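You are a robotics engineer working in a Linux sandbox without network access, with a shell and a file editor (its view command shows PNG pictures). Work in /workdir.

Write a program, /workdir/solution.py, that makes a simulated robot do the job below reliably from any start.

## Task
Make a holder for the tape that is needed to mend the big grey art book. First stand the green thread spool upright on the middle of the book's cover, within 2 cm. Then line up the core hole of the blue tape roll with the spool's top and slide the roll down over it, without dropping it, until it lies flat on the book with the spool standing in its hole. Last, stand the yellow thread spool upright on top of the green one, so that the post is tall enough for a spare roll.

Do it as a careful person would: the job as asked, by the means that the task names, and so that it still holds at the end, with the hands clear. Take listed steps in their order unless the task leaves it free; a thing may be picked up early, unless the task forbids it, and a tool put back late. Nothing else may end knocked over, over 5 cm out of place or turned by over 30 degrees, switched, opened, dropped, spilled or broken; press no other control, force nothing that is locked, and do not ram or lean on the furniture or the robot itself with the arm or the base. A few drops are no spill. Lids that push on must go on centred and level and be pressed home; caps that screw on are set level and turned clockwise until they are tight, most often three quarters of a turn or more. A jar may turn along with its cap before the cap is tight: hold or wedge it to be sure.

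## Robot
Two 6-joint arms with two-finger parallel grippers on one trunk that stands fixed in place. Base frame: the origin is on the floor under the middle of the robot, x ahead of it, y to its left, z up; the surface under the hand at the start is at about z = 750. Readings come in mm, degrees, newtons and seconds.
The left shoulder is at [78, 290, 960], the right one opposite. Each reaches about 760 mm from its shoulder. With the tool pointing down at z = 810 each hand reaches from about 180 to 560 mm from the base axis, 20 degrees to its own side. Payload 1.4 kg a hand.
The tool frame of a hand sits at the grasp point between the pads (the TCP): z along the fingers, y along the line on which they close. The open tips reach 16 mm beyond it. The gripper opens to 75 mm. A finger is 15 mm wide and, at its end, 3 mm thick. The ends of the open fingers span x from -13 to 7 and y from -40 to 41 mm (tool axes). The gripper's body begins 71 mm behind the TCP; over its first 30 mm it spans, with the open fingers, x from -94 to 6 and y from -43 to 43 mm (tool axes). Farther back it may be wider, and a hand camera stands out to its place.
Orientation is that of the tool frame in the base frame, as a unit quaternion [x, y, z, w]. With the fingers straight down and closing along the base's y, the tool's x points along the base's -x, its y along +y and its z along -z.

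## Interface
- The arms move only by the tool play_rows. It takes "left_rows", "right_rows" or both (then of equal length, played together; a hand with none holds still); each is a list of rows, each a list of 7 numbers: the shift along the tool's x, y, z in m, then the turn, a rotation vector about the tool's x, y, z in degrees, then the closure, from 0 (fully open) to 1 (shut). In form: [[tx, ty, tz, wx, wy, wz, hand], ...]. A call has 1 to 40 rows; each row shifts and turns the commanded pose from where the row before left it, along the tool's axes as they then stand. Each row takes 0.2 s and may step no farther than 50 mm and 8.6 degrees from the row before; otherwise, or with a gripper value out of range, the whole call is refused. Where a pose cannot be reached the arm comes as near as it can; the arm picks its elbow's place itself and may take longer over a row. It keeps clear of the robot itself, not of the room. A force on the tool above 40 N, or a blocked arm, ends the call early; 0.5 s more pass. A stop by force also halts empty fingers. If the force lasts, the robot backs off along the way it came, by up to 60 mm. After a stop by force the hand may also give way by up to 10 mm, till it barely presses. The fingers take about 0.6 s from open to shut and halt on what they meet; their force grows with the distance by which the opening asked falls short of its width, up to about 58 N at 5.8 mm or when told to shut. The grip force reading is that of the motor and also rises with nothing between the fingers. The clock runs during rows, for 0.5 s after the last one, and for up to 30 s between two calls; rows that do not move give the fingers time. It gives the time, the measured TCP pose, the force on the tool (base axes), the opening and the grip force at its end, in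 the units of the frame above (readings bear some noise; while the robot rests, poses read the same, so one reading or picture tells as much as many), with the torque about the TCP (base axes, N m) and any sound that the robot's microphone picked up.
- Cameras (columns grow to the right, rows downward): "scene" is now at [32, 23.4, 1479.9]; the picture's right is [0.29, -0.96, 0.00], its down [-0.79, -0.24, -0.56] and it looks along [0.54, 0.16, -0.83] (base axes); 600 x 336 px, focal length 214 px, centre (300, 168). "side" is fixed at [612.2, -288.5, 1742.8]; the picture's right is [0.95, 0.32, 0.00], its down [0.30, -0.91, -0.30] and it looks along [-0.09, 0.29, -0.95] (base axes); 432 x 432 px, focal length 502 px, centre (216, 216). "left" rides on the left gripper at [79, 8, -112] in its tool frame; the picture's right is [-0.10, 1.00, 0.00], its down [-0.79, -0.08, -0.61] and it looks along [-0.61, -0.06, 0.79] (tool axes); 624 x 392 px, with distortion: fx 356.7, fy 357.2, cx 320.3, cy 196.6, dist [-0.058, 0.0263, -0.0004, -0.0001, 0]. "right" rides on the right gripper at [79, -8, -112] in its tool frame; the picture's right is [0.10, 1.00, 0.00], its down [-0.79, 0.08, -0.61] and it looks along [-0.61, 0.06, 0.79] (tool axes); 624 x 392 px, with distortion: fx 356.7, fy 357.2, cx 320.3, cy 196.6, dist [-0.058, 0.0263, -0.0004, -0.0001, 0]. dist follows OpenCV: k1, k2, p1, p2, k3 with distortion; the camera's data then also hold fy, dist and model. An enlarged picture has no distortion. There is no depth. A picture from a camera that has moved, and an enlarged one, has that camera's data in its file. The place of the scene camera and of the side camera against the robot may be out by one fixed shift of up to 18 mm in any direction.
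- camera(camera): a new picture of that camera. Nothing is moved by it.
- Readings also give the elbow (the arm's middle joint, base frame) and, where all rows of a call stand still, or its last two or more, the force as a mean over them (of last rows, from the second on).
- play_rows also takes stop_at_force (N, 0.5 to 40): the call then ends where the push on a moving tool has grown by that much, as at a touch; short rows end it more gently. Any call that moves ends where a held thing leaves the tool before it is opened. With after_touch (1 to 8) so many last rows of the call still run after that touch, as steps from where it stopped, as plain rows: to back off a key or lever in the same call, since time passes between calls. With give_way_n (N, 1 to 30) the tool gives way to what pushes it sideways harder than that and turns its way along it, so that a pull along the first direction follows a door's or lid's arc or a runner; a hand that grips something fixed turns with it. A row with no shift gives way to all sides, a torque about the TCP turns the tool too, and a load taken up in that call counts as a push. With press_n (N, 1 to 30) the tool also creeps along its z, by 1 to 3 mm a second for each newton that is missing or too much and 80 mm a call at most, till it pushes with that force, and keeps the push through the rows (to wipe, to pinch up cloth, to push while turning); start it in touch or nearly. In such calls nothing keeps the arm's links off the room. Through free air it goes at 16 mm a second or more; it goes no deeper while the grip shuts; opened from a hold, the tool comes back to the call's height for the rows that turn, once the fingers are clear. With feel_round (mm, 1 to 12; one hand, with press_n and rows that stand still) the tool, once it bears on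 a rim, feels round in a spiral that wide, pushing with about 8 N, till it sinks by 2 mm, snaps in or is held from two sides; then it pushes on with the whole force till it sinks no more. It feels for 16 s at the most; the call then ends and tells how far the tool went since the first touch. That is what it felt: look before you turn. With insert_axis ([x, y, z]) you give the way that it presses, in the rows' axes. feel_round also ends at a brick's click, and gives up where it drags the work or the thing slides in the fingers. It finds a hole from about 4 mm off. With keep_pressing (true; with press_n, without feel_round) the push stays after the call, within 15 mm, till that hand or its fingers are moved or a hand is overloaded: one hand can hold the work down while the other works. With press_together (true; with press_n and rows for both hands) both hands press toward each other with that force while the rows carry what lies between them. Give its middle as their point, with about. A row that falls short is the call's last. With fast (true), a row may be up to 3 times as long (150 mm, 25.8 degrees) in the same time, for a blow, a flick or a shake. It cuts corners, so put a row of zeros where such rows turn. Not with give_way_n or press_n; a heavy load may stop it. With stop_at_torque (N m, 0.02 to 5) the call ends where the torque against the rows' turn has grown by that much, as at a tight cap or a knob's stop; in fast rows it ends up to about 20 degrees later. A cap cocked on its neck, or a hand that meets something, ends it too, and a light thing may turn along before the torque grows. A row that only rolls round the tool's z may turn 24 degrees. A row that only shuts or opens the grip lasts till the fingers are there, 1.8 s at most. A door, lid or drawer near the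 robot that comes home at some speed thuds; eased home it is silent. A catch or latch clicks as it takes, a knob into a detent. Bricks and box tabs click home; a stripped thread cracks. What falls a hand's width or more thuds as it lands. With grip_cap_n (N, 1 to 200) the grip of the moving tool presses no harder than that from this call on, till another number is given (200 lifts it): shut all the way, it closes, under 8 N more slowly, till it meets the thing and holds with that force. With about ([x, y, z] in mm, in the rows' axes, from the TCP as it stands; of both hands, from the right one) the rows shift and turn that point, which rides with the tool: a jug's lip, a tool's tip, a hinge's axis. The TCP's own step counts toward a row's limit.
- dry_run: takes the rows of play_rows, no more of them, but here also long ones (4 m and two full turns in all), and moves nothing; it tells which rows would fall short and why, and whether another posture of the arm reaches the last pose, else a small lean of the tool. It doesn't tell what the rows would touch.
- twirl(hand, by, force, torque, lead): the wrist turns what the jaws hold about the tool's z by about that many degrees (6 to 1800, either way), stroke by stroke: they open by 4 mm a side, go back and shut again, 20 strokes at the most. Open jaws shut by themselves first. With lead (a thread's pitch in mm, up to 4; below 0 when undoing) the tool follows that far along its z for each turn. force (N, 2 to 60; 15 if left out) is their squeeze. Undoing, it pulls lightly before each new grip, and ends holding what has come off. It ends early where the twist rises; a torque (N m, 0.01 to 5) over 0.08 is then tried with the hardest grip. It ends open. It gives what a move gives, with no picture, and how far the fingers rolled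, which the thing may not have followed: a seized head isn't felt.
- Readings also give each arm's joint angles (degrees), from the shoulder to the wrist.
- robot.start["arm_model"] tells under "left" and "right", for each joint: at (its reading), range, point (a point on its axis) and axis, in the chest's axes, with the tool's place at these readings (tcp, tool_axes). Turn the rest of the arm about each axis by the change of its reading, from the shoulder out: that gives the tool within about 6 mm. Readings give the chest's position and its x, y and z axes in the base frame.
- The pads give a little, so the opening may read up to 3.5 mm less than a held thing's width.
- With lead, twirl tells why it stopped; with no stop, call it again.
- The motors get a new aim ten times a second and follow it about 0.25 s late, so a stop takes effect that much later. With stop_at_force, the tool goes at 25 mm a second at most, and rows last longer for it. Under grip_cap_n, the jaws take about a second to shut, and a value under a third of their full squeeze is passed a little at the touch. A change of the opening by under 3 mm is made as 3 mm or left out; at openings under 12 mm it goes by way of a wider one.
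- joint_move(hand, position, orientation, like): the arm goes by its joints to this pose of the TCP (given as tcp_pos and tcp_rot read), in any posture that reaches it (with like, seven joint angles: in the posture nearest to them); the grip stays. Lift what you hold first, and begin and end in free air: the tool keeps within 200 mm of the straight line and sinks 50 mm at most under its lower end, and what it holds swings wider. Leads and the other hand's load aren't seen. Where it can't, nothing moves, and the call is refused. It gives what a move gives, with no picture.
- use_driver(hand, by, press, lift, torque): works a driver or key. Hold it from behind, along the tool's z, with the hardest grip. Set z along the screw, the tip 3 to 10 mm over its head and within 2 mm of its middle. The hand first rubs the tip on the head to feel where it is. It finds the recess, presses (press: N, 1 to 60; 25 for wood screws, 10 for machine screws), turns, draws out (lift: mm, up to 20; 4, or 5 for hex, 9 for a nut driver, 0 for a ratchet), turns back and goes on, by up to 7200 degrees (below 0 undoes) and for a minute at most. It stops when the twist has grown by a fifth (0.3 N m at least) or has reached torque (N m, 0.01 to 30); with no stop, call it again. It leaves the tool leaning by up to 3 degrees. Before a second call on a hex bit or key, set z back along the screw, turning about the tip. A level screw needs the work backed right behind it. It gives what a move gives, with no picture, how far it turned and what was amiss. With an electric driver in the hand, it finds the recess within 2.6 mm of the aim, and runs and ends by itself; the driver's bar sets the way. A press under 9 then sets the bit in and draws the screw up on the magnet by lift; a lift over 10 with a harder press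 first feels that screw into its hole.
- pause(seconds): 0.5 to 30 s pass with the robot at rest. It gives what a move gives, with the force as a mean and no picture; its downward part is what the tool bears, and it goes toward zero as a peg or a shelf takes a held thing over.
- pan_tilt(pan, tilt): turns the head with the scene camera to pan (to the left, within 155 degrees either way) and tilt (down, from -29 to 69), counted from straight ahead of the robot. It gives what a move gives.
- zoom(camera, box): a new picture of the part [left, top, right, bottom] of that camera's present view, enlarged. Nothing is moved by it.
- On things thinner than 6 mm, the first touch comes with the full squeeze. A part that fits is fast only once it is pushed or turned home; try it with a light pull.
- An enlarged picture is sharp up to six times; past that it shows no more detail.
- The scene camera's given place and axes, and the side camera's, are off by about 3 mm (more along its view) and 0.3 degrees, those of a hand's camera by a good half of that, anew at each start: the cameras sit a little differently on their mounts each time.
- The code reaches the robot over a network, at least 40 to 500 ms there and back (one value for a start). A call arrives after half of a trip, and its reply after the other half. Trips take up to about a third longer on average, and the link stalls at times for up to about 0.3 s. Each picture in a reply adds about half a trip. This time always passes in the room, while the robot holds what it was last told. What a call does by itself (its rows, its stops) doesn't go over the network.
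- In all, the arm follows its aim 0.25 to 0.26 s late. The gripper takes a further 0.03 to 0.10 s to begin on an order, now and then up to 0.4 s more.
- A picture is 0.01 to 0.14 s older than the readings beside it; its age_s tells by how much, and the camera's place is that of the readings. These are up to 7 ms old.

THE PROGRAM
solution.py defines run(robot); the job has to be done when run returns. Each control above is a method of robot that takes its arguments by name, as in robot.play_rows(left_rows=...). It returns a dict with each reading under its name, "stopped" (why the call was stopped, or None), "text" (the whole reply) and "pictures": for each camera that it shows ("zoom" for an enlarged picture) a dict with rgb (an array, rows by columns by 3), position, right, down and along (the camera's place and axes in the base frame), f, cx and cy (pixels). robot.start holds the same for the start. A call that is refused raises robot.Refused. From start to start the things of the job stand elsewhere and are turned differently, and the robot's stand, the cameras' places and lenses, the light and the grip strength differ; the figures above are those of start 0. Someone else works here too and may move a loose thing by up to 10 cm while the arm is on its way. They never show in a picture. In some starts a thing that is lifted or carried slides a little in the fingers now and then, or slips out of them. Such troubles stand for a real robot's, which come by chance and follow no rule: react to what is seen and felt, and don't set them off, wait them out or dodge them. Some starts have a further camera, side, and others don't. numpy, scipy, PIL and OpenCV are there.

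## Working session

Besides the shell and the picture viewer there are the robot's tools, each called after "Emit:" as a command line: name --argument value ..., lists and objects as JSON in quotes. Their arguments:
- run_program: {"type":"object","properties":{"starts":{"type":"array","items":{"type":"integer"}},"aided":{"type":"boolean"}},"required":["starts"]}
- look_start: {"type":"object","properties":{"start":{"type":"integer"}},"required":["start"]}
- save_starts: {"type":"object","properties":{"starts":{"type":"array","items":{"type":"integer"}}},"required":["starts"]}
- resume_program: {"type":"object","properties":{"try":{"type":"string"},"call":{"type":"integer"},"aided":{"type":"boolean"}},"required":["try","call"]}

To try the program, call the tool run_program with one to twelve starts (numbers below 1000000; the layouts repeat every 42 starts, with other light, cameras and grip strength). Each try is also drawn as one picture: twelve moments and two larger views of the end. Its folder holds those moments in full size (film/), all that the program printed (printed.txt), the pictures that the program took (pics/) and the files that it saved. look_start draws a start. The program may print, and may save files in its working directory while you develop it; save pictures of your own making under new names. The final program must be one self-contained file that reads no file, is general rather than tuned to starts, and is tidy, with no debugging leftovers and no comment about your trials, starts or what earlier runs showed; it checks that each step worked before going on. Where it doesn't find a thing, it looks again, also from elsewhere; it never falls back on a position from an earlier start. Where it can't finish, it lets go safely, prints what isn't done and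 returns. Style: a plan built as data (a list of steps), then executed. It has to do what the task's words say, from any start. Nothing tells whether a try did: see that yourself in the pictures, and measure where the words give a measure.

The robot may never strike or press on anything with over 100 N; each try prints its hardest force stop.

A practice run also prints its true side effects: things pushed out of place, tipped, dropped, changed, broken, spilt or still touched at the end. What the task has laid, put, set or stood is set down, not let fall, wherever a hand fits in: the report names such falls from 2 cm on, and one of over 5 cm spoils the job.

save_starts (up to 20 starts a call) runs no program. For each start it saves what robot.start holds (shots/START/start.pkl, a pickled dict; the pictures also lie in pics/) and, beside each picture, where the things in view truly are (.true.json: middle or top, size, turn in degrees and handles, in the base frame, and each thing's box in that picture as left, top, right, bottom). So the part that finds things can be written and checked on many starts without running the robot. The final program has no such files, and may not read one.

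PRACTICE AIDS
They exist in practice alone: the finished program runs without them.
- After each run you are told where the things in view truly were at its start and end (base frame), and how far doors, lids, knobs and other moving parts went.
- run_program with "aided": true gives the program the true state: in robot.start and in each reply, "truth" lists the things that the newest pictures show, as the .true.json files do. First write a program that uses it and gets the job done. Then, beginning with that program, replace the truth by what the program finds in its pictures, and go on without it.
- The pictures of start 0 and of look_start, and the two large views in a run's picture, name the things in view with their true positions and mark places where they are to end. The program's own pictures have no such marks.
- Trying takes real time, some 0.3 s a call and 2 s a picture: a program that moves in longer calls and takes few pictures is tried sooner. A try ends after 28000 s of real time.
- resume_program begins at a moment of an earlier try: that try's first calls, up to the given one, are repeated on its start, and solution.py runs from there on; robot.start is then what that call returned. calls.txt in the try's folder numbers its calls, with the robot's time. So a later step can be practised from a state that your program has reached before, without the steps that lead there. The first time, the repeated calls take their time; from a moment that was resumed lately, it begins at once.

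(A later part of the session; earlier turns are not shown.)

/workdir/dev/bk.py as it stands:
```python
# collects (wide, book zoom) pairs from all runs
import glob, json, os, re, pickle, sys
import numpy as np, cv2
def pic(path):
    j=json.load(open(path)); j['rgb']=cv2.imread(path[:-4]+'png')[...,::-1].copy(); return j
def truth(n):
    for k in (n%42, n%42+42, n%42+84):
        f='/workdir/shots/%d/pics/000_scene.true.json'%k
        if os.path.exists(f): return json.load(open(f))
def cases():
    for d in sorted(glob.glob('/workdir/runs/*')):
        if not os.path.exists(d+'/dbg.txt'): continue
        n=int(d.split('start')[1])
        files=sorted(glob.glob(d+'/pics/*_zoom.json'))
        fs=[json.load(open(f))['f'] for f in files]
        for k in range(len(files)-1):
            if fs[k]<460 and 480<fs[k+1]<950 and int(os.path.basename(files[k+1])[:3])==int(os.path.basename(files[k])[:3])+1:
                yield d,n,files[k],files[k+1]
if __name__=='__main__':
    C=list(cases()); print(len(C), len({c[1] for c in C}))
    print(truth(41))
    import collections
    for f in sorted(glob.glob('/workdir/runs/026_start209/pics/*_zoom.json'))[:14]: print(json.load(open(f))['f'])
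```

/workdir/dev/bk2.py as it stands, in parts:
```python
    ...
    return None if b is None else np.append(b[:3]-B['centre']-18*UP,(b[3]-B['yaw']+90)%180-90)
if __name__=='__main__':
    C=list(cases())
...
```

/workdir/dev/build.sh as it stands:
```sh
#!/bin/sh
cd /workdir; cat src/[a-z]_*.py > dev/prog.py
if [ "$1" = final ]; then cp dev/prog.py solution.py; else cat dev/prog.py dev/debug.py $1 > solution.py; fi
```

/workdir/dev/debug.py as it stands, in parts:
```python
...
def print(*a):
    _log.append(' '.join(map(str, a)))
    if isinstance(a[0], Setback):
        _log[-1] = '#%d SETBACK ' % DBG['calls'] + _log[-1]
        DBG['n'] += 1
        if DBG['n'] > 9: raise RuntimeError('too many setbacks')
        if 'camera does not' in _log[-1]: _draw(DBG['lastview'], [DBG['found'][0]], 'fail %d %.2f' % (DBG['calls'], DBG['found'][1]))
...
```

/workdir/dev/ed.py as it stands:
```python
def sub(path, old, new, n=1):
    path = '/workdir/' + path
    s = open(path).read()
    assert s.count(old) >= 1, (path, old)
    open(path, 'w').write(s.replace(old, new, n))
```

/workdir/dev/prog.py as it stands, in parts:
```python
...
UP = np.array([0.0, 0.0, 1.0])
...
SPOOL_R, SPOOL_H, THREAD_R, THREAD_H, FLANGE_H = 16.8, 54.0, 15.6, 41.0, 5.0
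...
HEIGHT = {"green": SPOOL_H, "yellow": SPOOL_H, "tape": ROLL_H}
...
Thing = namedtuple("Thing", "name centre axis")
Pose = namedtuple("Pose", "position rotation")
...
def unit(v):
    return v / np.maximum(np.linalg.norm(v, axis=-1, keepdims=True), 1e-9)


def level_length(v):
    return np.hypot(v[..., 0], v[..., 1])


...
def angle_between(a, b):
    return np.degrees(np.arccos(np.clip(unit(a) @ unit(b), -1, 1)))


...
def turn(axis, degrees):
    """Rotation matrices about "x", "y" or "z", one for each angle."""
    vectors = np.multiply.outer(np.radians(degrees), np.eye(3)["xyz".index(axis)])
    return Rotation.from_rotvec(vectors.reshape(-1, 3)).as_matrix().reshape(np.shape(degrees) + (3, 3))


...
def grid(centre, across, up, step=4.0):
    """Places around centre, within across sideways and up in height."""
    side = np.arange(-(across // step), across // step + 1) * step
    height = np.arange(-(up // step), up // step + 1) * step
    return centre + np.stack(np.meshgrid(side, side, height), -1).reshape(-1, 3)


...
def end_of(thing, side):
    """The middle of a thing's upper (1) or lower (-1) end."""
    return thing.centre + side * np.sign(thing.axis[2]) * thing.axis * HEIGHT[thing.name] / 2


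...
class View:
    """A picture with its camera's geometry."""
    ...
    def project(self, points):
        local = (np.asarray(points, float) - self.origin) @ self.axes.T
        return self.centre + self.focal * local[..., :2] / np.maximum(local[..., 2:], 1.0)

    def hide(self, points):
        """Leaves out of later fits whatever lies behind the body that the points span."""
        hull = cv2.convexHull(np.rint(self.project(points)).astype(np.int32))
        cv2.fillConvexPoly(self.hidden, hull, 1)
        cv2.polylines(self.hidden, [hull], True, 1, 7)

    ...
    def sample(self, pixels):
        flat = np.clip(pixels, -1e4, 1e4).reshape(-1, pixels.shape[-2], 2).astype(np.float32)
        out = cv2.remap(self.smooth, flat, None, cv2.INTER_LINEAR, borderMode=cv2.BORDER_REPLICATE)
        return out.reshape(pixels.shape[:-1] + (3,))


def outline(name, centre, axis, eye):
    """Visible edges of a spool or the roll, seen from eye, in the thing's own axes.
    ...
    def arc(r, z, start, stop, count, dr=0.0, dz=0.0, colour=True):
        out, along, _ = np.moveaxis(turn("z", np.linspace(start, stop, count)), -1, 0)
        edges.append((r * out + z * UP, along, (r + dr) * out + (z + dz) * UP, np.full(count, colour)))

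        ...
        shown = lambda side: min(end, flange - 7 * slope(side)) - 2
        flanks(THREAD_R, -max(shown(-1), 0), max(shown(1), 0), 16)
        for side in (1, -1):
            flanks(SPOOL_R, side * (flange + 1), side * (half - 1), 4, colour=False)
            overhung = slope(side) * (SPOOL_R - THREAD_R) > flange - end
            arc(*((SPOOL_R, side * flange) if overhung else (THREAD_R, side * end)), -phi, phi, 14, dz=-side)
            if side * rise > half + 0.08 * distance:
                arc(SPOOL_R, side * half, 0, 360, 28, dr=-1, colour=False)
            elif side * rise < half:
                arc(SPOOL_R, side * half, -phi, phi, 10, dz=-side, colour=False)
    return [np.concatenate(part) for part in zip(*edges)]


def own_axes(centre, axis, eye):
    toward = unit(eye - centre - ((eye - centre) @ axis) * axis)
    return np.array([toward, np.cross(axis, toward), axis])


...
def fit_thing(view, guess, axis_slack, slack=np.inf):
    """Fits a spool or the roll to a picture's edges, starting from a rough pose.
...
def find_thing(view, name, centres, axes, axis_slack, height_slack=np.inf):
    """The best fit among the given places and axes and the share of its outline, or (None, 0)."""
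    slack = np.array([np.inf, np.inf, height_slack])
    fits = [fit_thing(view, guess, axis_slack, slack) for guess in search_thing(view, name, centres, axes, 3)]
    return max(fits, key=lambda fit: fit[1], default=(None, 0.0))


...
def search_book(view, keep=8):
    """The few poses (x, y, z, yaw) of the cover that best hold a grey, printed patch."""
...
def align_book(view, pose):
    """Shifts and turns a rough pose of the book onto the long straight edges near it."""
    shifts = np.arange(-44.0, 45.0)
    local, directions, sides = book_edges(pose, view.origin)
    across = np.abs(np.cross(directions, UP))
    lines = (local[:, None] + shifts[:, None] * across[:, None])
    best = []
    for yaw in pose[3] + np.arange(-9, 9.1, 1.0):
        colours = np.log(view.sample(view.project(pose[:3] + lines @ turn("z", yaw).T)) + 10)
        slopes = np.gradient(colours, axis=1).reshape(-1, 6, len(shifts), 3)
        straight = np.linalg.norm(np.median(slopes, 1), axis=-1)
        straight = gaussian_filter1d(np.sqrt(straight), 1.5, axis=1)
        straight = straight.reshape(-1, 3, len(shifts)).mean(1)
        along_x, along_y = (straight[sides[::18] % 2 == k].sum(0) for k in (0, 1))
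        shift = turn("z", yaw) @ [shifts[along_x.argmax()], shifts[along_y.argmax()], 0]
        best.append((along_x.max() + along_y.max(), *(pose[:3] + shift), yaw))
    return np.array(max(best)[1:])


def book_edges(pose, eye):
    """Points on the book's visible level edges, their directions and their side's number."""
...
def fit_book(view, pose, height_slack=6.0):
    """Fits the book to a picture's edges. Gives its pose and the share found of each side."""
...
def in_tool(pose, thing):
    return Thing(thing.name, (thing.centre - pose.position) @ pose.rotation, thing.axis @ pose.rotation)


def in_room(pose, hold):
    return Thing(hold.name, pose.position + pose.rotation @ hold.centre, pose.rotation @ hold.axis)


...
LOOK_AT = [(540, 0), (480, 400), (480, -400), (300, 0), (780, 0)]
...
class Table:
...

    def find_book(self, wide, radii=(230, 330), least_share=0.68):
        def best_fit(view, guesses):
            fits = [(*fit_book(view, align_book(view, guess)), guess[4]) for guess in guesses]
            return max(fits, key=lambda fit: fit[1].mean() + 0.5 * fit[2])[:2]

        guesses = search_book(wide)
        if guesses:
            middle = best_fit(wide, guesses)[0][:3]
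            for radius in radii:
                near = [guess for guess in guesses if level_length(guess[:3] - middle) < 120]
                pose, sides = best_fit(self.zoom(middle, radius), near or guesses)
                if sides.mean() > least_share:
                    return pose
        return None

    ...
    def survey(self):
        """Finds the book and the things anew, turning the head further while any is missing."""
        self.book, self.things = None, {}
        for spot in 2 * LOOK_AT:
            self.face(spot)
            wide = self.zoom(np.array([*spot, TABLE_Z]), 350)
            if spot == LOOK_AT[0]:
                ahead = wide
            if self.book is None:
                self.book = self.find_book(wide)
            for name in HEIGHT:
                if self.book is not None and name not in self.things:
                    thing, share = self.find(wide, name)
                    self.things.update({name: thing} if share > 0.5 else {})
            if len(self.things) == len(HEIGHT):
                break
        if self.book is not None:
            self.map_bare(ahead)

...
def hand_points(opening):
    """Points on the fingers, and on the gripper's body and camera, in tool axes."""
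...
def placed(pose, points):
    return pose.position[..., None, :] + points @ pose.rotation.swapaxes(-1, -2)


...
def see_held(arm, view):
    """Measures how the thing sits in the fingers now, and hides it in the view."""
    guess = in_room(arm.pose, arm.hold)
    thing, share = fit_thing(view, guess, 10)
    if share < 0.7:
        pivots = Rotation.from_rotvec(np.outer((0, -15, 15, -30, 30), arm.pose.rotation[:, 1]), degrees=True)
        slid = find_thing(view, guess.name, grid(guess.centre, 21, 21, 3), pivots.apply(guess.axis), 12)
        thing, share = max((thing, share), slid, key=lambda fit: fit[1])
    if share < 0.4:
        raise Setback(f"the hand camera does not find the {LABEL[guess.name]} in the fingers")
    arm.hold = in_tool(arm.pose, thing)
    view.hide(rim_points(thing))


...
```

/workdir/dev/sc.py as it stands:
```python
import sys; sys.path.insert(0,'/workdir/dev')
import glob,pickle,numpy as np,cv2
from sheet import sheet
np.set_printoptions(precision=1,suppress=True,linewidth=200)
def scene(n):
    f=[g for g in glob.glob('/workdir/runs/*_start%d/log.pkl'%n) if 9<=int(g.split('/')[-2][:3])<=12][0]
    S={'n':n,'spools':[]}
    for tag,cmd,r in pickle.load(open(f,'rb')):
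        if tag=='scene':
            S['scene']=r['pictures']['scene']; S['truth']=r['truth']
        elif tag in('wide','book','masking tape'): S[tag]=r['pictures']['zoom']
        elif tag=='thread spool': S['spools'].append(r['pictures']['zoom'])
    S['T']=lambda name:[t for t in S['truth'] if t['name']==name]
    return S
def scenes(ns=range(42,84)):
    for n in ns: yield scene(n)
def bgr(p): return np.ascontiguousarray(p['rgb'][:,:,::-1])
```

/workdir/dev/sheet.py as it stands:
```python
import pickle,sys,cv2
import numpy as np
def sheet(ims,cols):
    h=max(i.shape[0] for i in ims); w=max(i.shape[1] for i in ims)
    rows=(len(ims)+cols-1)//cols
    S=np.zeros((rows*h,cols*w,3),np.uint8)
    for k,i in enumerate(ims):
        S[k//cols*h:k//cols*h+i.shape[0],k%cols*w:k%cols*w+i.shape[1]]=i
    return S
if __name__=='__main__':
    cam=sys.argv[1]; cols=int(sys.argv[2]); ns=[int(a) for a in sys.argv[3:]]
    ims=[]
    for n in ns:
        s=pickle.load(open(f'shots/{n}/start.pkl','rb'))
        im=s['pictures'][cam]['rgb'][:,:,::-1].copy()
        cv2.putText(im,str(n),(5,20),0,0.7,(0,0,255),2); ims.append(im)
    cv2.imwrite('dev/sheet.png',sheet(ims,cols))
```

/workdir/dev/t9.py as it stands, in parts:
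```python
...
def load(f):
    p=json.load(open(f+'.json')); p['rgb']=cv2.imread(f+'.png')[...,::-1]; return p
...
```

View /workdir/dev/sheet.png

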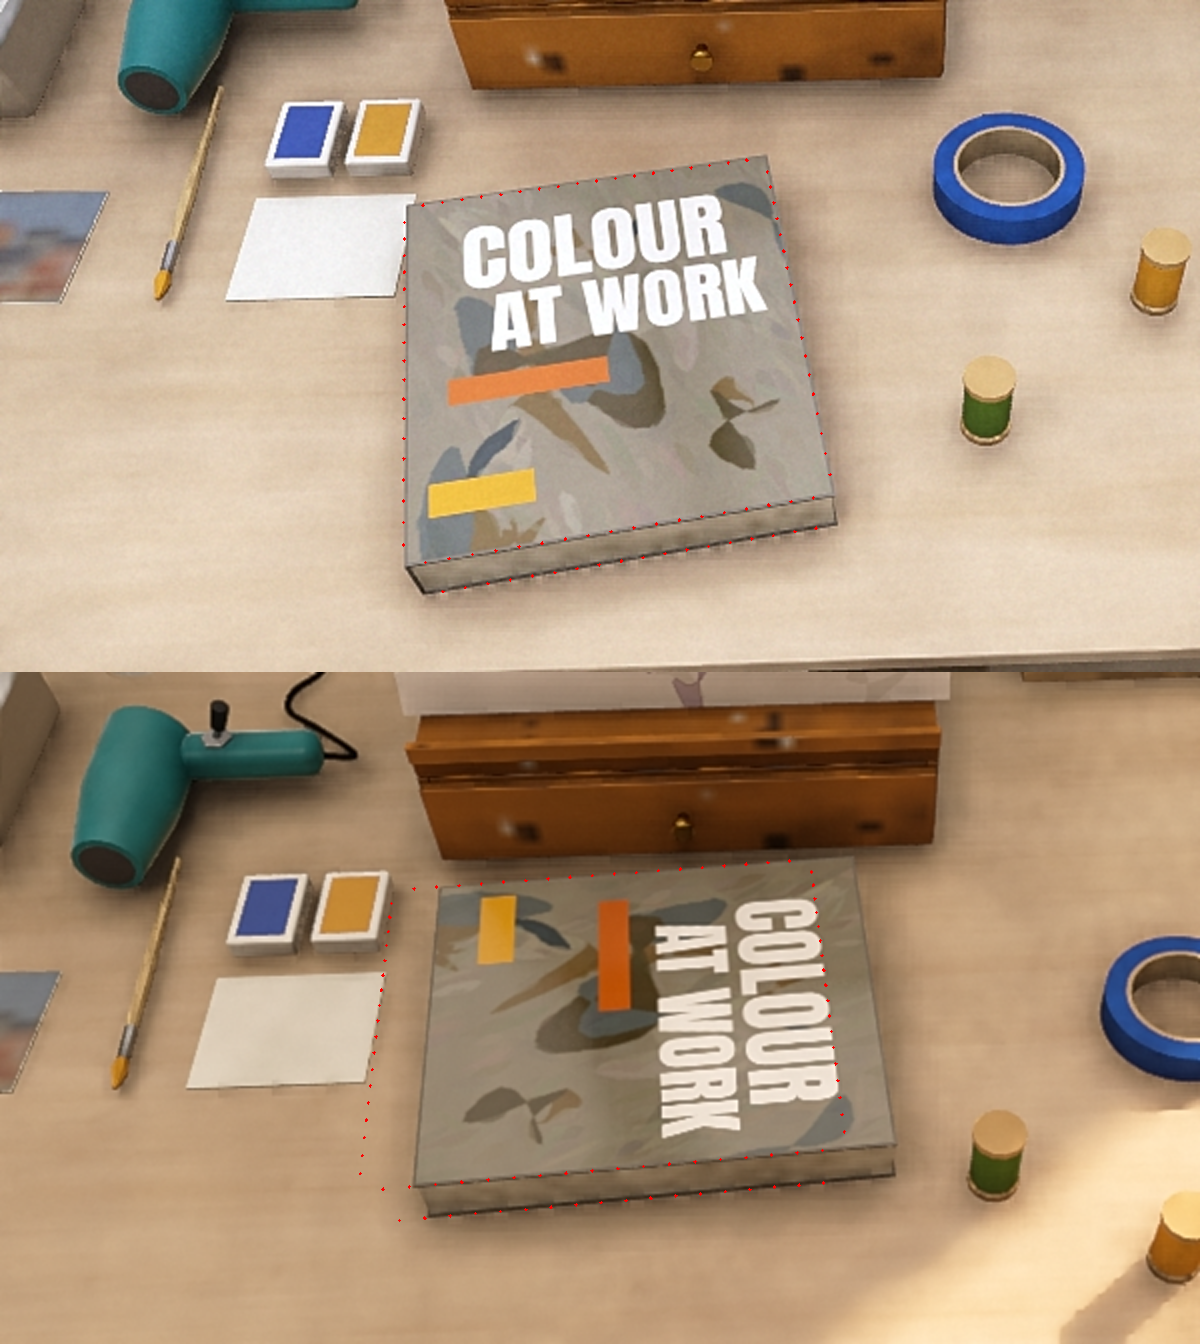

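```bash
cd /workdir/dev; cat > bk4.py <<'EOF'
from bk import *
from prog import *
from sc import scenes
np.set_printoptions(precision=2,suppress=True,linewidth=200)
# build a set with verified poses
out=[]
def best(vb,B):
    F=[]
    for dx in (-14,0,14):
        for dy in (-14,0,14):
            p,s=fit_book(vb,np.array([B['centre'][0]+dx,B['centre'][1]+dy,786,B['yaw']])); F.append((s.mean(),p,s))
    return max(F,key=lambda f:f[0])
seen=set()
for d,n,fw,fb in cases():
    key=(n,len([k for k in seen if k[0]==n]))
    if key[1]>=1 and not (n==209 and key[1]<4): continue
    seen.add(key)
    B=[t for t in truth(n)['things'] if t['name']=='art book'][0]
    s,p,sd=best(View(pic(fb)),B); out.append((n,pic(fw),pic(fb),p))
    if s<0.75: print(n,s,sd,p[:3]-B['centre'])
for S in scenes():
    B=S['T']('art book')[0]; s,p,sd=best(View(S['book']),B); out.append((S['n'],S['wide'],S['book'],p))
    if s<0.75: print(S['n'],s,sd,p[:3]-B['centre'])
pickle.dump(out,open('books.pkl','wb')); print(len(out))
EOF
OMP_NUM_THREADS=1 python3 bk4.py
cat > bk5.py <<'EOF'
from bk import *
from prog import *
np.set_printoptions(precision=2,suppress=True,linewidth=200)
D=pickle.load(open('books.pkl','rb'))
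shifts=np.arange(-60.,61.)
P=[]
for n,w,b,pose in D:
    view=View(b)
    local,directions,sides=book_edges(pose,view.origin)
    across=np.abs(np.cross(directions,UP)); lines=local[:,None]+shifts[:,None]*across[:,None]
    colours=np.log(view.sample(view.project(pose[:3]+lines@turn('z',pose[3]).T))+10)
    P.append((n,colours,sides))
def margins(f):
    M=[]
    for n,colours,sides in P:
        s=f(colours,sides); m=[]
        for k in (0,1):
            a=s[sides[::18]%2==k].sum(0); m.append((a[np.abs(shifts)<4].max()-a[np.abs(shifts)>9].max())/(a[np.abs(shifts)<4].max()-np.median(a)))
        M.append(min(m))
    M=np.array(M); o=M.argsort()[:7]
    return ' '.join('%d:%.2f'%(P[i][0],M[i]) for i in o)+'  median %.2f'%np.median(M)
def base(colours,sides):
    slopes=np.gradient(colours,axis=1).reshape(-1,6,len(shifts),3)
    return gaussian_filter1d(np.sqrt(np.linalg.norm(np.median(slopes,1),axis=-1)),1.5,axis=1).reshape(-1,3,len(shifts)).mean(1)
def step(colours,sides,vec,sig,clip):
    t=gaussian_filter1d(colours@vec,sig,axis=1,order=1)*sig*2.5*np.where(sides<2,1,-1)[:,None]
    return np.clip(np.median(t.reshape(-1,6,len(shifts)),1),-clip,clip).reshape(-1,3,len(shifts)).mean(1)
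print('base',margins(base))
for vec in ([1,0,-1],[1.3,0,-0.7],[1.15,0,-.85],[.33,.33,.33]):
  for sig in (4,8):
    for w in (0.7,1.5,3):
        print(vec,sig,w,margins(lambda c,s:base(c,s)+w*step(c,s,np.array(vec),sig,0.15)))
EOF
python3 bk5.py
```

```text
37 0.0 [0. 0. 0. 0.] [333007.7  298211.36     18.  ]
199 0.6597222222222222 [0.72 0.   0.94 0.97] [ 10.58 -10.82  19.27]
46 0.7083333333333334 [0.   1.   1.   0.83] [ 8.59  7.04 18.49]
87
base 209:0.20 209:0.22 209:0.23 209:0.25 83:0.32 77:0.34 174:0.37  median nan
[1, 0, -1] 4 0.7 179:0.43 173:0.43 53:0.43 47:0.47 58:0.47 209:0.50 209:0.50  median nan
[1, 0, -1] 4 1.5 53:0.32 179:0.36 173:0.36 58:0.38 47:0.39 209:0.40 209:0.40  median nan
[1, 0, -1] 4 3 53:0.18 209:0.27 179:0.27 209:0.27 209:0.28 58:0.28 209:0.29  median nan
[1, 0, -1] 8 0.7 188:0.41 173:0.41 53:0.44 58:0.44 179:0.44 209:0.44 47:0.45  median nan
[1, 0, -1] 8 1.5 188:0.22 58:0.29 16:0.30 53:0.32 173:0.32 191:0.35 47:0.35  median nan
[1, 0, -1] 8 3 188:-0.08 16:0.10 58:0.11 53:0.16 191:0.17 65:0.19 47:0.20  median nan
[1.3, 0, -0.7] 4 0.7 18:0.38 79:0.39 148:0.40 64:0.42 179:0.44 208:0.44 199:0.45  median nan
[1.3, 0, -0.7] 4 1.5 79:0.30 208:0.32 18:0.34 162:0.34 60:0.35 82:0.36 64:0.37  median nan
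[1.3, 0, -0.7] 4 3 48:0.10 208:0.15 162:0.16 18:0.16 60:0.19 43:0.19 82:0.19  median nan
[1.3, 0, -0.7] 8 0.7 18:0.28 148:0.28 64:0.30 79:0.32 60:0.35 206:0.36 80:0.36  median nan
[1.3, 0, -0.7] 8 1.5 148:0.17 18:0.17 64:0.17 206:0.18 80:0.19 79:0.19 208:0.22  median nan
[1.3, 0, -0.7] 8 3 83:-0.28 209:-0.11 209:-0.10 209:-0.10 148:-0.06 206:-0.05 18:-0.04  median nan
[1.15, 0, -0.85] 4 0.7 179:0.43 53:0.46 79:0.48 199:0.48 148:0.48 173:0.49 18:0.50  median nan
[1.15, 0, -0.85] 4 1.5 53:0.36 179:0.37 209:0.38 209:0.40 83:0.40 209:0.40 209:0.43  median nan
[1.15, 0, -0.85] 4 3 209:0.26 83:0.27 53:0.27 209:0.27 209:0.28 209:0.29 179:0.31  median nan
[1.15, 0, -0.85] 8 0.7 148:0.39 79:0.42 18:0.42 64:0.42 208:0.45 60:0.46 80:0.46  median nan
[1.15, 0, -0.85] 8 1.5 208:0.36 148:0.36 178:0.37 18:0.37 79:0.37 82:0.38 64:0.38  median nan
[1.15, 0, -0.85] 8 3 178:0.18 52:0.24 208:0.26 82:0.26 162:0.26 16:0.29 18:0.29  median nan
[0.33, 0.33, 0.33] 4 0.7 179:0.07 68:0.07 79:0.12 148:0.16 173:0.16 18:0.17 209:0.17  median nan
[0.33, 0.33, 0.33] 4 1.5 68:-1.13 196:-1.01 152:-0.90 209:-0.79 209:-0.76 209:-0.73 79:-0.68  median nan
[0.33, 0.33, 0.33] 4 3 152:-394.36 68:-16.23 196:-13.08 209:-11.77 209:-10.55 209:-10.40 209:-9.88  median nan
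[0.33, 0.33, 0.33] 8 0.7 179:-0.11 173:0.05 47:0.14 148:0.15 209:0.16 79:0.16 209:0.16  median nan
[0.33, 0.33, 0.33] 8 1.5 179:-1.62 173:-0.82 209:-0.74 79:-0.73 209:-0.70 209:-0.70 209:-0.69  median nan
[0.33, 0.33, 0.33] 8 3 179:-13.02 209:-7.88 209:-7.20 209:-6.72 209:-6.53 79:-5.61 174:-5.08  median nan/workdir/dev/bk5.py:18: RuntimeWarning: invalid value encountered in scalar divide
  a=s[sides[::18]%2==k].sum(0); m.append((a[np.abs(shifts)<4].max()-a[np.abs(shifts)>9].max())/(a[np.abs(shifts)<4].max()-np.median(a)))
```

```bash
cd /workdir/dev; python3 - <<'EOF'
from ed import sub
sub('src/b_vision.py','''    """Shifts and turns a rough pose of the book onto the long straight edges near it."""
    shifts = np.arange(-44.0, 45.0)
    local, directions, sides = book_edges(pose, view.origin)
    across = np.abs(np.cross(directions, UP))
    lines = (local[:, None] + shifts[:, None] * across[:, None])
''','''    """Shifts and turns a rough pose of the book onto long straight edges, grey within and warmer outside."""
    shifts = np.arange(-44.0, 45.0)
    local, directions, sides = book_edges(pose, view.origin)
    lines = local[:, None] + shifts[:, None] * np.abs(np.cross(directions, UP))[:, None]
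    outward = np.where(sides[::6, None] < 2, 1, -1)
''')
sub('src/b_vision.py','''        slopes = np.gradient(colours, axis=1).reshape(-1, 6, len(shifts), 3)
        straight = np.linalg.norm(np.median(slopes, 1), axis=-1)
        straight = gaussian_filter1d(np.sqrt(straight), 1.5, axis=1)
        straight = straight.reshape(-1, 3, len(shifts)).mean(1)
        along_x, along_y = (straight[sides[::18] % 2 == k].sum(0) for k in (0, 1))
''','''        slopes = np.median(np.gradient(colours, axis=1).reshape(-1, 6, len(shifts), 3), 1)
        sharp = gaussian_filter1d(np.sqrt(np.linalg.norm(slopes, axis=-1)), 1.5, axis=1)
        warmer = np.clip(gaussian_filter1d(slopes @ [7, 0, -7], 4, axis=1) * outward, -0.1, 0.1)
        along_x, along_y = ((sharp + warmer)[sides[::6] % 2 == k].sum(0) for k in (0, 1))
''')
EOF
cd ..; sh dev/build.sh; cd dev; cat > bk6.py <<'EOF'
from bk import *
import prog
from prog import *
from multiprocessing import Pool
np.set_printoptions(precision=2,suppress=True,linewidth=200)
D=[d for d in pickle.load(open('books.pkl','rb')) if d[0]!=37]
def one(d):
    n,w,b,pose=d; v,vb=View(w),View(b); G=[g for g in search_book(v) if level_length(g[:3]-pose[:3])<140]
    F=[(*fit_book(vb,align_book(vb,g)),g[4]) for g in G]
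    ok=lambda p: level_length(p[:3]-pose[:3])<5
    t=max([(f[1].mean()+.5*f[2],f[1].mean()) for f in F if ok(f[0])]+[(0,0)]); f=max([(f[1].mean()+.5*f[2],f[1].mean()) for f in F if not ok(f[0])]+[(0,0)])
    # robustness of align_book to rough guesses
    rng=np.random.default_rng(n); bad=0
    for k in range(8):
        g=pose+[*rng.uniform(-26,26,2),0,rng.uniform(-6,6)]; g[2]=786
        bad+=level_length(align_book(vb,g)[:3]-pose[:3])>9
    return n,t[0],t[1],f[0],f[1],bad
with Pool(2) as p: R=np.array(p.map(one,D))
print('least true share',R[R[:,2].argsort()[:6]][:,[0,2]].tolist())
print('most false share',R[(-R[:,4]).argsort()[:6]][:,[0,4]].round(2).tolist())
m=R[:,1]-R[:,3]; print('least margin',[(int(R[i,0]),round(m[i],2)) for i in m.argsort()[:6]])
print('bad aligns',[(int(r[0]),int(r[5])) for r in R if r[5]])
EOF
time OMP_NUM_THREADS=1 python3 bk6.py
```

```text
least true share [[199.0, 0.6597222222222222], [46.0, 0.7083333333333334], [48.0, 0.7222222222222222], [68.0, 0.75], [69.0, 0.75], [192.0, 0.7777777777777778]]
most false share [[63.0, 0.67], [59.0, 0.65], [209.0, 0.64], [161.0, 0.64], [77.0, 0.62], [208.0, 0.62]]
least margin [(68, np.float64(0.15)), (199, np.float64(0.16)), (59, np.float64(0.21)), (143, np.float64(0.21)), (152, np.float64(0.21)), (48, np.float64(0.22))]
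bad aligns [(191, 1)]
real	0m31.067s
user	0m59.766s
sys	0m0.281s
```

```bash
cd /workdir/dev; python3 - <<'EOF'
from ed import sub
sub('src/d_survey.py','''        for spot in 2 * LOOK_AT:
''','''        for looks, spot in enumerate(2 * LOOK_AT):
''')
sub('src/d_survey.py','''                self.book = self.find_book(wide)
''','''                self.book = self.find_book(wide, (230, 330), 0.68 - 0.015 * looks)
''')
sub('src/d_survey.py','def find_book(self, wide, radii=(230, 330), least_share=0.68):','def find_book(self, wide, radii, least_share):')
EOF
cat > hl.py <<'EOF'
import glob,pickle,os,sys
from prog import *
np.set_printoptions(precision=1,suppress=True,linewidth=200)
def load(f):
    d,pose,hold=pickle.load(open(f,'rb')); v=View.__new__(View); v.__dict__.update(d); v.rgb=v.rgb.astype(np.float32)
    v.smooth=cv2.GaussianBlur(v.rgb,(0,0),0.8); v.hidden=np.zeros(v.rgb.shape[:2],np.uint8)
    return v,Pose(*pose),Thing(*hold)
def draw(v,things,text='',scale=3,box=None):
    im=cv2.resize(v.rgb[...,::-1].clip(0,255).astype(np.uint8),None,fx=scale,fy=scale,interpolation=cv2.INTER_CUBIC)
    for t,c in zip(things,[(0,0,255),(255,0,0),(255,0,255)]):
        l,_,b,col=outline(t.name,t.centre,t.axis,v.origin)
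        for x,y in v.project(t.centre+l@own_axes(t.centre,t.axis,v.origin)):
            cv2.circle(im,(int(((x+.5)*scale-.5)*4),int(((y+.5)*scale-.5)*4)),6,c,-1,shift=2)
    c=v.project(things[0].centre)*scale; h=box or 100*scale
    im=cv2.getRectSubPix(im,(int(1.4*h),2*h),tuple(map(float,c)))
    im=np.ascontiguousarray(im[::-1,::-1]); cv2.putText(im,text,(5,20),0,.7,(0,255,255),2); return im
def sheet(ims,cols):
    ims=ims+[ims[0]*0]*(-len(ims)%cols)
    cv2.imwrite('/workdir/dev/sheet.png',np.vstack([np.hstack(ims[i:i+cols]) for i in range(0,len(ims),cols)]))
if __name__=='__main__':
    ims=[]
    for a in sys.argv[1:]:
        n,k=a.split(':'); v,pose,hold=load(glob.glob('/workdir/runs/*_start%s/h%03d.pkl'%(n,int(k)))[-1])
        t,s=fit_thing(v,in_room(pose,hold),2); ims.append(draw(v,[t],'%s %.2f'%(a,s)))
    sheet(ims,4)
EOF
sh build.sh; python3 hl.py 208:99 209:202 196:164 209:349 196:134 202:190 206:152 199:181
```

```text
(no output)
```

View /workdir/dev/sheet.png

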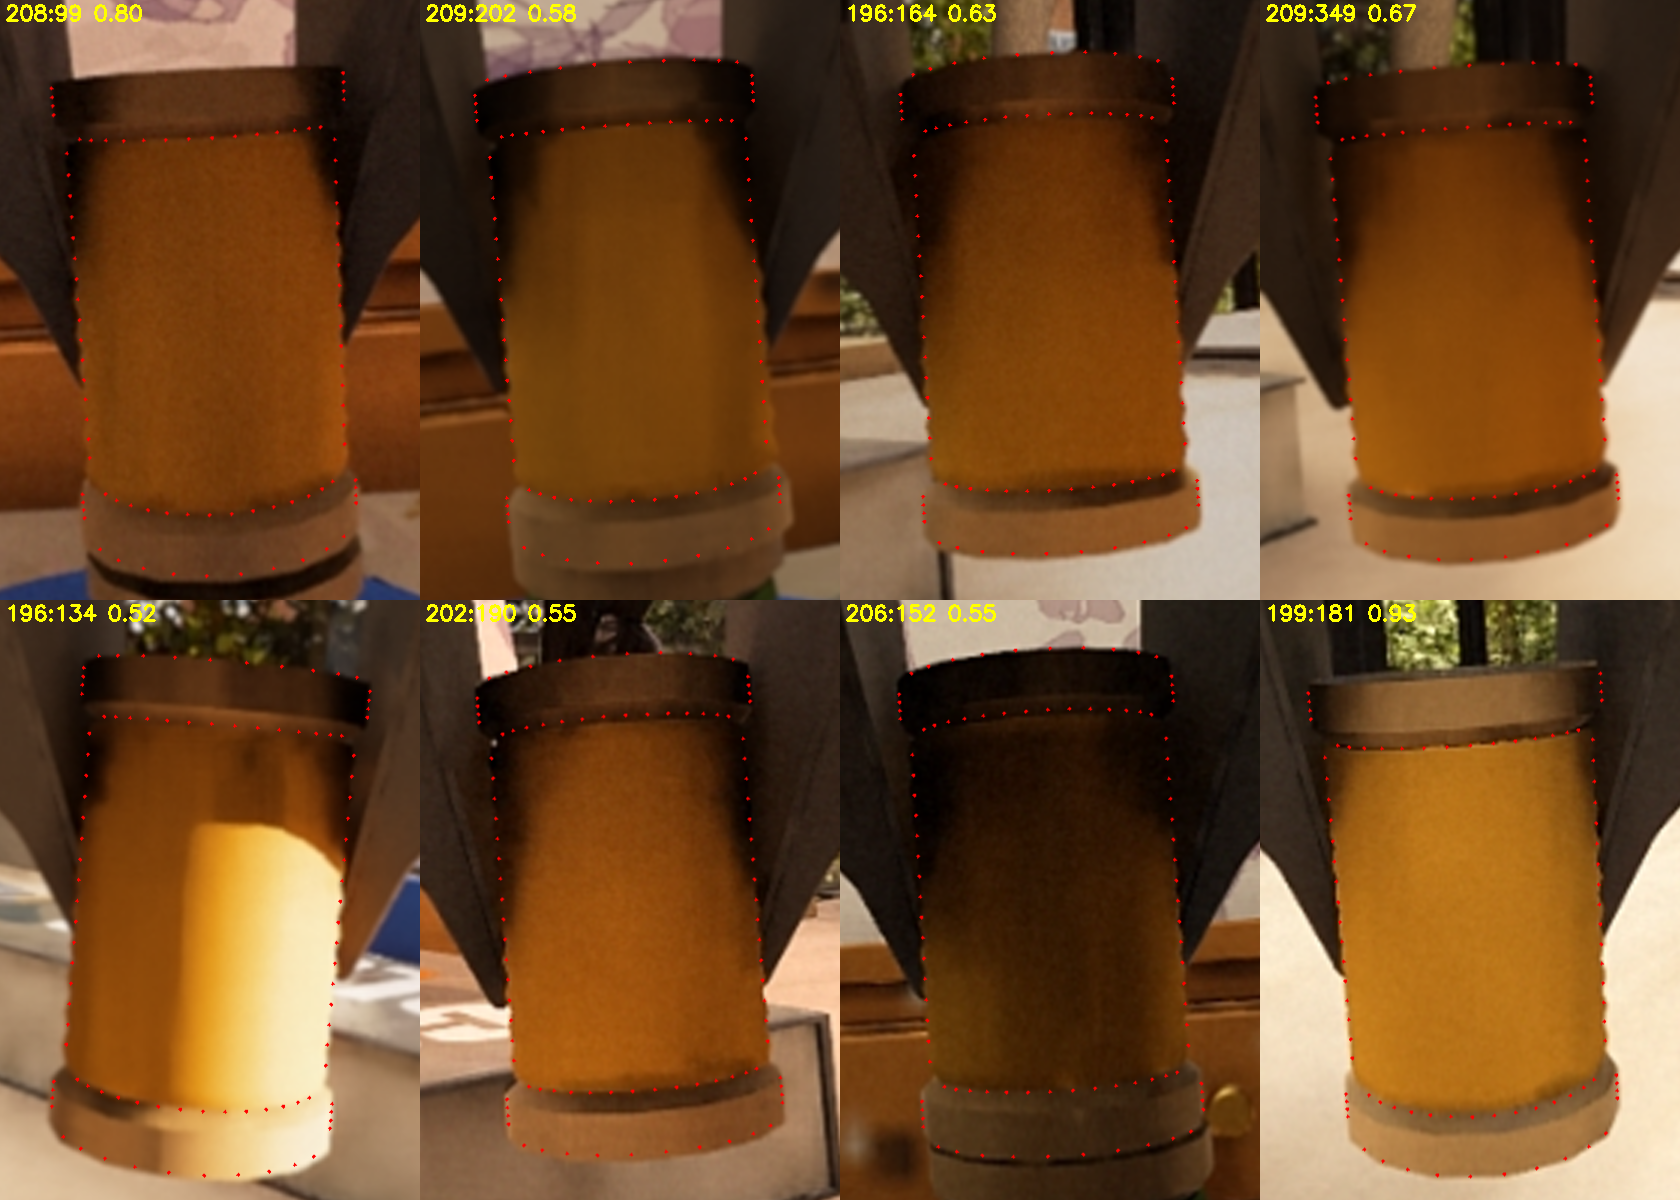

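```bash
cd /workdir; python3 - <<'EOF'
import glob,re,numpy as np
N=0
for d in sorted(glob.glob('runs/*/dbg.txt')):
    prev=None; w0=None
    for l in open(d):
        if 'TAKE' in l or 'LETGO' in l: prev=None; w0=None
        m=re.search(r'#(\d+) held (\w+) s([\d.]+) rel \(([^)]*)\) tilt \(([^)]*)\)',l)
        if m:
            r=np.array(m[4].split(),float); t=np.array(m[5].split(),float); c=(np.hypot(*r[:2]),r[2],np.hypot(*t)); 
            if prev is not None:
                N+=1
                if (abs(c[1]-prev[1])>2.5 or abs(c[0]-prev[0])>3.5) : print(d[5:-8],m[1],m[2],m[3],np.round(prev,1),np.round(c,1))
            elif (m[2]!='tape' and c[1]<-7) or c[1]<-14 or (m[2]=='tape' and c[2]>5): print(d[5:-8],'first',m[1],m[2],m[3],np.round(c,1))
            prev=c
print(N)
EOF
grep -l "in the fingers" runs/*/dbg.txt; grep -h -i -E "slip|left the|leaves" runs/*/dbg.txt | head
```

```text
016_start9 132 yellow 0.62 [ 6.2 -2.7  7.4] [ 1.6 -7.  30. ]
017_start9 157 yellow 0.65 [11.2 -0.1 10.7] [ 7.7 -1.4  2.7]
023_start139 201 tape 0.96 [47.4 -6.6  2.4] [ 47.6 -13.6   0.2]
023_start139 206 tape 0.42 [ 47.6 -13.6   0.2] [47.2 -9.   0.9]
023_start139 242 tape 0.48 [47.2 -7.2  2.7] [ 46.9 -11.3   0.9]
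024_start139 128 tape 0.47 [46.8 -7.5  1.1] [ 48.4 -11.6   3.3]
024_start147 first 21 green 1.00 [  6.1 -16.7   3. ]
025_start173 170 yellow 0.70 [ 7.1 -1.4  0.5] [ 8.  -4.6 18.6]
025_start187 195 yellow 0.68 [ 5.4 -3.   0.6] [ 5.2 -6.1 13.6]
025_start187 212 yellow 0.67 [ 5.  -3.6  1.6] [ 5.2 -6.3 12.8]
026_start208 99 yellow 0.73 [ 9.8 -0.2  0.4] [ 9.7 -5.1 23.3]
026_start208 103 yellow 0.77 [ 9.2 -5.2 24.1] [ 9.7 -0.3  1. ]
026_start209 202 yellow 0.63 [ 7.4 -2.3  1.2] [10.  -6.2 18.6]
026_start209 204 yellow 0.58 [10.  -6.2 18.6] [ 8.9 -2.5  3.4]
026_start209 206 yellow 0.65 [ 8.9 -2.5  3.4] [10.3 -5.4 19.3]
654
```

```bash
cd /workdir/dev; cat > hl2.py <<'EOF'
from hl import *
import re
from multiprocessing import Pool
def carries():
    for d in sorted(glob.glob('/workdir/runs/*/')):
        if not glob.glob(d+'h*.pkl'): continue
        cur=[]
        for l in open(d+'dbg.txt'):
            m=re.match(r'  #(\d+) held',l)
            if m: cur.append(d+'h%03d.pkl'%int(m[1]))
            if 'TAKE' in l and cur: yield cur; cur=[]
        if cur: yield cur
def truth(c):
    hold=load(c[0])[2]; H=[]
    for f in c:
        v,pose,_=load(f); t,s=fit_thing(v,in_room(pose,hold),1.5); hold=hold._replace(centre=in_tool(pose,t).centre); H.append(in_tool(pose,t))
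    return Thing(hold.name,np.median([h.centre for h in H],0),unit(np.median([h.axis for h in H],0)))
if __name__=='__main__':
    C=list(carries())
    with Pool(2) as p: T=p.map(truth,C)
    pickle.dump([(f,tuple(t)) for c,t in zip(C,T) for f in c],open('held.pkl','wb'))
EOF
OMP_NUM_THREADS=1 python3 hl2.py
cat > hl3.py <<'EOF'
from hl import *
from multiprocessing import Pool
D=[(f,Thing(*t)) for f,t in pickle.load(open('held.pkl','rb'))]
def hide_fingers(v,pose,narrow):
    F=hand_points(32-narrow)[0]; F=F[F[:,2]>-45]
    for side in (-1,1): v.hide(placed(pose,F[F[:,1]*side>0]))
def one(a):
    f,t=a; out=[]
    if t.name=='tape': return None
    for narrow in (None,0,6):
        v,pose,_=load(f)
        if narrow is not None: hide_fingers(v,pose,narrow)
        T=in_room(pose,t); row=[]
        for piv,slack in ((0,2),(0,10),(10,2),(-10,2),(10,10),(-10,10),(20,10),(-20,10)):
            g=T._replace(axis=Rotation.from_rotvec(pose.rotation[:,1]*piv,degrees=True).apply(T.axis))
            r,s=fit_thing(v,g,slack); row.append((angle_between(r.axis,T.axis),np.linalg.norm(end_of(r,-1)-end_of(T,-1)),s))
        out.append(row)
    return out
if __name__=='__main__':
    with Pool(2) as p: R=np.array([r for r in p.map(one,D) if r])
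    np.set_printoptions(precision=2)
    for i,n in enumerate((None,0,6)):
        print('narrow',n)
        for j,k in enumerate(((0,2),(0,10),(10,2),(-10,2),(10,10),(-10,10),(20,10),(-20,10))):
            print('  ',k,'tilt',np.percentile(R[:,i,j,0],[50,90,100]),'foot',np.percentile(R[:,i,j,1],[50,90,100]),'share',np.percentile(R[:,i,j,2],[0,10,50,90,100]))
EOF
time OMP_NUM_THREADS=1 python3 hl3.py
```

```text
narrow None
   (0, 2) tilt [0.41 0.98 1.76] foot [0.62 1.2  2.36] share [0.52 0.6  0.8  0.97 1.  ]
   (0, 10) tilt [1.07 2.74 4.44] foot [0.74 1.73 3.18] share [0.52 0.6  0.82 0.97 1.  ]
   (10, 2) tilt [ 9.22  9.88 10.1 ] foot [3.33 5.44 6.23] share [0.48 0.58 0.75 0.88 0.98]
   (-10, 2) tilt [8.66 9.31 9.7 ] foot [ 2.67  3.38 22.59] share [0.38 0.6  0.73 0.85 0.98]
   (10, 10) tilt [1.64 5.55 9.81] foot [1.05 3.4  5.99] share [0.52 0.58 0.78 0.97 1.  ]
   (-10, 10) tilt [ 1.33  3.57 15.73] foot [ 0.85  1.72 24.94] share [0.52 0.63 0.82 0.95 0.98]
   (20, 10) tilt [ 6.69 14.84 22.15] foot [ 2.72  7.52 12.39] share [0.47 0.62 0.78 0.95 1.  ]
   (-20, 10) tilt [ 3.24  6.48 16.81] foot [ 1.24  2.29 25.36] share [0.43 0.63 0.8  0.95 1.  ]
narrow 0
   (0, 2) tilt [0.36 0.62 1.98] foot [0.78 1.8  2.33] share [0.38 0.6  0.69 0.79 1.  ]
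   (0, 10) tilt [1.26 3.23 5.31] foot [0.99 1.96 2.83] share [0.33 0.57 0.71 0.81 1.  ]
   (10, 2) tilt [ 9.38  9.83 10.29] foot [3.16 4.45 5.61] share [0.33 0.62 0.71 0.81 0.98]
   (-10, 2) tilt [ 9.54  9.87 10.8 ] foot [3.17 4.97 6.97] share [0.36 0.48 0.6  0.69 0.87]
   (10, 10) tilt [ 4.76  7.99 12.29] foot [1.68 3.43 5.8 ] share [0.48 0.57 0.71 0.81 1.  ]
   (-10, 10) tilt [ 2.36  7.58 11.01] foot [1.25 2.53 4.68] share [0.43 0.52 0.67 0.76 1.  ]
   (20, 10) tilt [ 8.28 12.88 18.84] foot [ 2.91  5.64 12.43] share [0.43 0.6  0.71 0.83 1.  ]
   (-20, 10) tilt [13.97 17.36 25.76] foot [ 5.25 11.2  16.89] share [0.36 0.4  0.5  0.71 0.87]
narrow 6
   (0, 2) tilt [0.33 0.6  1.87] foot [0.73 1.8  2.28] share [0.36 0.57 0.67 0.76 0.81]
   (0, 10) tilt [1.32 3.79 6.23] foot [0.99 1.89 2.87] share [0.36 0.57 0.67 0.76 0.81]
   (10, 2) tilt [ 9.49  9.91 10.24] foot [3.26 4.42 5.56] share [0.38 0.57 0.64 0.74 0.81]
   (-10, 2) tilt [ 9.58  9.93 11.36] foot [3.19 4.96 7.42] share [0.36 0.48 0.6  0.69 0.76]
   (10, 10) tilt [ 5.03  9.29 12.44] foot [1.73 3.91 5.98] share [0.45 0.55 0.67 0.76 0.81]
   (-10, 10) tilt [ 2.85  7.58 11.  ] foot [1.38 2.65 4.63] share [0.33 0.5  0.64 0.74 0.81]
   (20, 10) tilt [ 9.1  13.52 20.49] foot [ 3.34  6.18 13.72] share [0.43 0.55 0.64 0.76 0.83]
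   (-20, 10) tilt [13.95 17.38 21.69] foot [ 4.96 11.02 29.66] share [0.31 0.43 0.52 0.69 0.76]
real	1m11.965s
user	2m20.628s
sys	0m0.585s
```

```bash
cd /workdir/dev; python3 - <<'EOF'
from ed import sub
sub('src/b_vision.py','''            elif side * rise < half:
                arc(SPOOL_R, side * half, -phi, phi, 10, dz=-side, colour=False)
''','''            else:
                middle = 180 if side * rise > half else 0
                arc(SPOOL_R, side * half, middle - phi, middle + phi, 12, dz=-side, colour=False)
''')
sub('src/f_skills.py','''    thing, share = fit_thing(view, guess, 10)
    if share < 0.7:
        pivots = Rotation.from_rotvec(np.outer((0, -15, 15, -30, 30), arm.pose.rotation[:, 1]), degrees=True)
        slid = find_thing(view, guess.name, grid(guess.centre, 21, 21, 3), pivots.apply(guess.axis), 12)
        thing, share = max((thing, share), slid, key=lambda fit: fit[1])
''','''    thing, share = fit_thing(view, guess, 7)
    if share < 0.7:
        pivots = Rotation.from_rotvec(np.outer((0, -15, 15, -30, 30), arm.pose.rotation[:, 1]), degrees=True)
        slid = find_thing(view, guess.name, grid(guess.centre, 21, 21, 3), pivots.apply(guess.axis), 12)
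        if slid[1] > share + 0.18:
            thing, share = slid
''')
EOF
sh build.sh; cat > hl4.py <<'EOF'
from hl import *
import prog
from multiprocessing import Pool
D=[(f,Thing(*t)) for f,t in pickle.load(open('held.pkl','rb'))]
CASES=((0,0),(0,6),(0,14),(10,0),(-10,0),(25,0),(-25,0),(15,8))
class A: pass
def one(a):
    f,t=a; row=[]
    for piv,slide in CASES:
        v,pose,_=load(f); T=in_room(pose,t); arm=A(); arm.pose=pose
        R=Rotation.from_rotvec(pose.rotation[:,1]*piv,degrees=True)
        g=Thing(T.name,pose.position+R.apply(T.centre-pose.position)+slide*UP,R.apply(T.axis)); arm.hold=in_tool(pose,g)
        try:
            see_held(arm,v); r=in_room(pose,arm.hold); row.append((angle_between(r.axis,T.axis),np.linalg.norm(end_of(r,-1)-end_of(T,-1))))
        except Setback: row.append((np.nan,np.nan))
    return row
if __name__=='__main__':
    D=D[::int(sys.argv[1])]
    with Pool(2) as p: R=np.array(p.map(one,D))
    for name in HEIGHT:
        m=np.array([t.name==name for f,t in D]); print(name,m.sum())
        for j,k in enumerate(CASES):
            print('  ',k,'tilt',np.nanpercentile(R[m,j,0],[50,90,100]),'foot',np.nanpercentile(R[m,j,1],[50,90,100]),'lost',np.isnan(R[m,j,0]).sum())
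EOF
time OMP_NUM_THREADS=1 python3 hl4.py 1
```

```text
green 34
   (0, 0) tilt [0.6 1.6 2.3] foot [0.7 1.  1.3] lost 0
   (0, 6) tilt [0.7 1.5 2.2] foot [0.7 1.  1.3] lost 0
   (0, 14) tilt [0.7 1.9 3.6] foot [0.7 1.  1.3] lost 0
   (10, 0) tilt [1.9 3.8 6.4] foot [1.  1.7 2.5] lost 0
   (-10, 0) tilt [1.5 3.6 5.8] foot [0.8 1.3 1.8] lost 0
   (25, 0) tilt [15.  19.6 23.4] foot [ 5.3 10.9 13.6] lost 0
   (-25, 0) tilt [ 1.6 10.8 15.2] foot [0.9 3.3 4.8] lost 0
   (15, 8) tilt [1.9 5.7 7.4] foot [1.  1.8 2.4] lost 0
yellow 85
   (0, 0) tilt [1.  2.4 3.3] foot [0.9 2.1 3.2] lost 0
   (0, 6) tilt [1.  2.4 4.5] foot [0.9 2.1 3.2] lost 0
   (0, 14) tilt [ 1.1  3.2 26. ] foot [ 1.   2.4 14.2] lost 0
   (10, 0) tilt [4.  7.8 9.7] foot [2.2 4.3 6. ] lost 0
   (-10, 0) tilt [2.1 5.6 7. ] foot [ 1.1  2.  16.2] lost 0
   (25, 0) tilt [20.4 23.5 59.8] foot [11.2 13.7 19.6] lost 0
   (-25, 0) tilt [11.5 16.8 20. ] foot [3.5 5.1 6.7] lost 2
   (15, 8) tilt [ 2.  10.2 40.8] foot [ 1.4  3.5 17.5] lost 0
tape 54
   (0, 0) tilt [0.1 0.2 0.3] foot [0.3 1.  1.7] lost 0
   (0, 6) tilt [0.1 0.2 0.3] foot [0.3 1.  1.7] lost 0
   (0, 14) tilt [0.1 0.2 0.3] foot [0.3 1.  1.7] lost 0
   (10, 0) tilt [0.1 0.2 0.3] foot [0.3 1.  1.6] lost 0
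   (-10, 0) tilt [0.1 0.2 0.2] foot [0.3 1.  1.7] lost 0
   (25, 0) tilt [0.1 0.2 0.3] foot [0.3 1.  1.7] lost 0
   (-25, 0) tilt [0.1 0.2 0.3] foot [0.3 1.  1.7] lost 0
   (15, 8) tilt [0.1 0.2 0.2] foot [0.3 1.  1.6] lost 0
real	2m9.119s
user	3m58.362s
sys	0m4.359s
```

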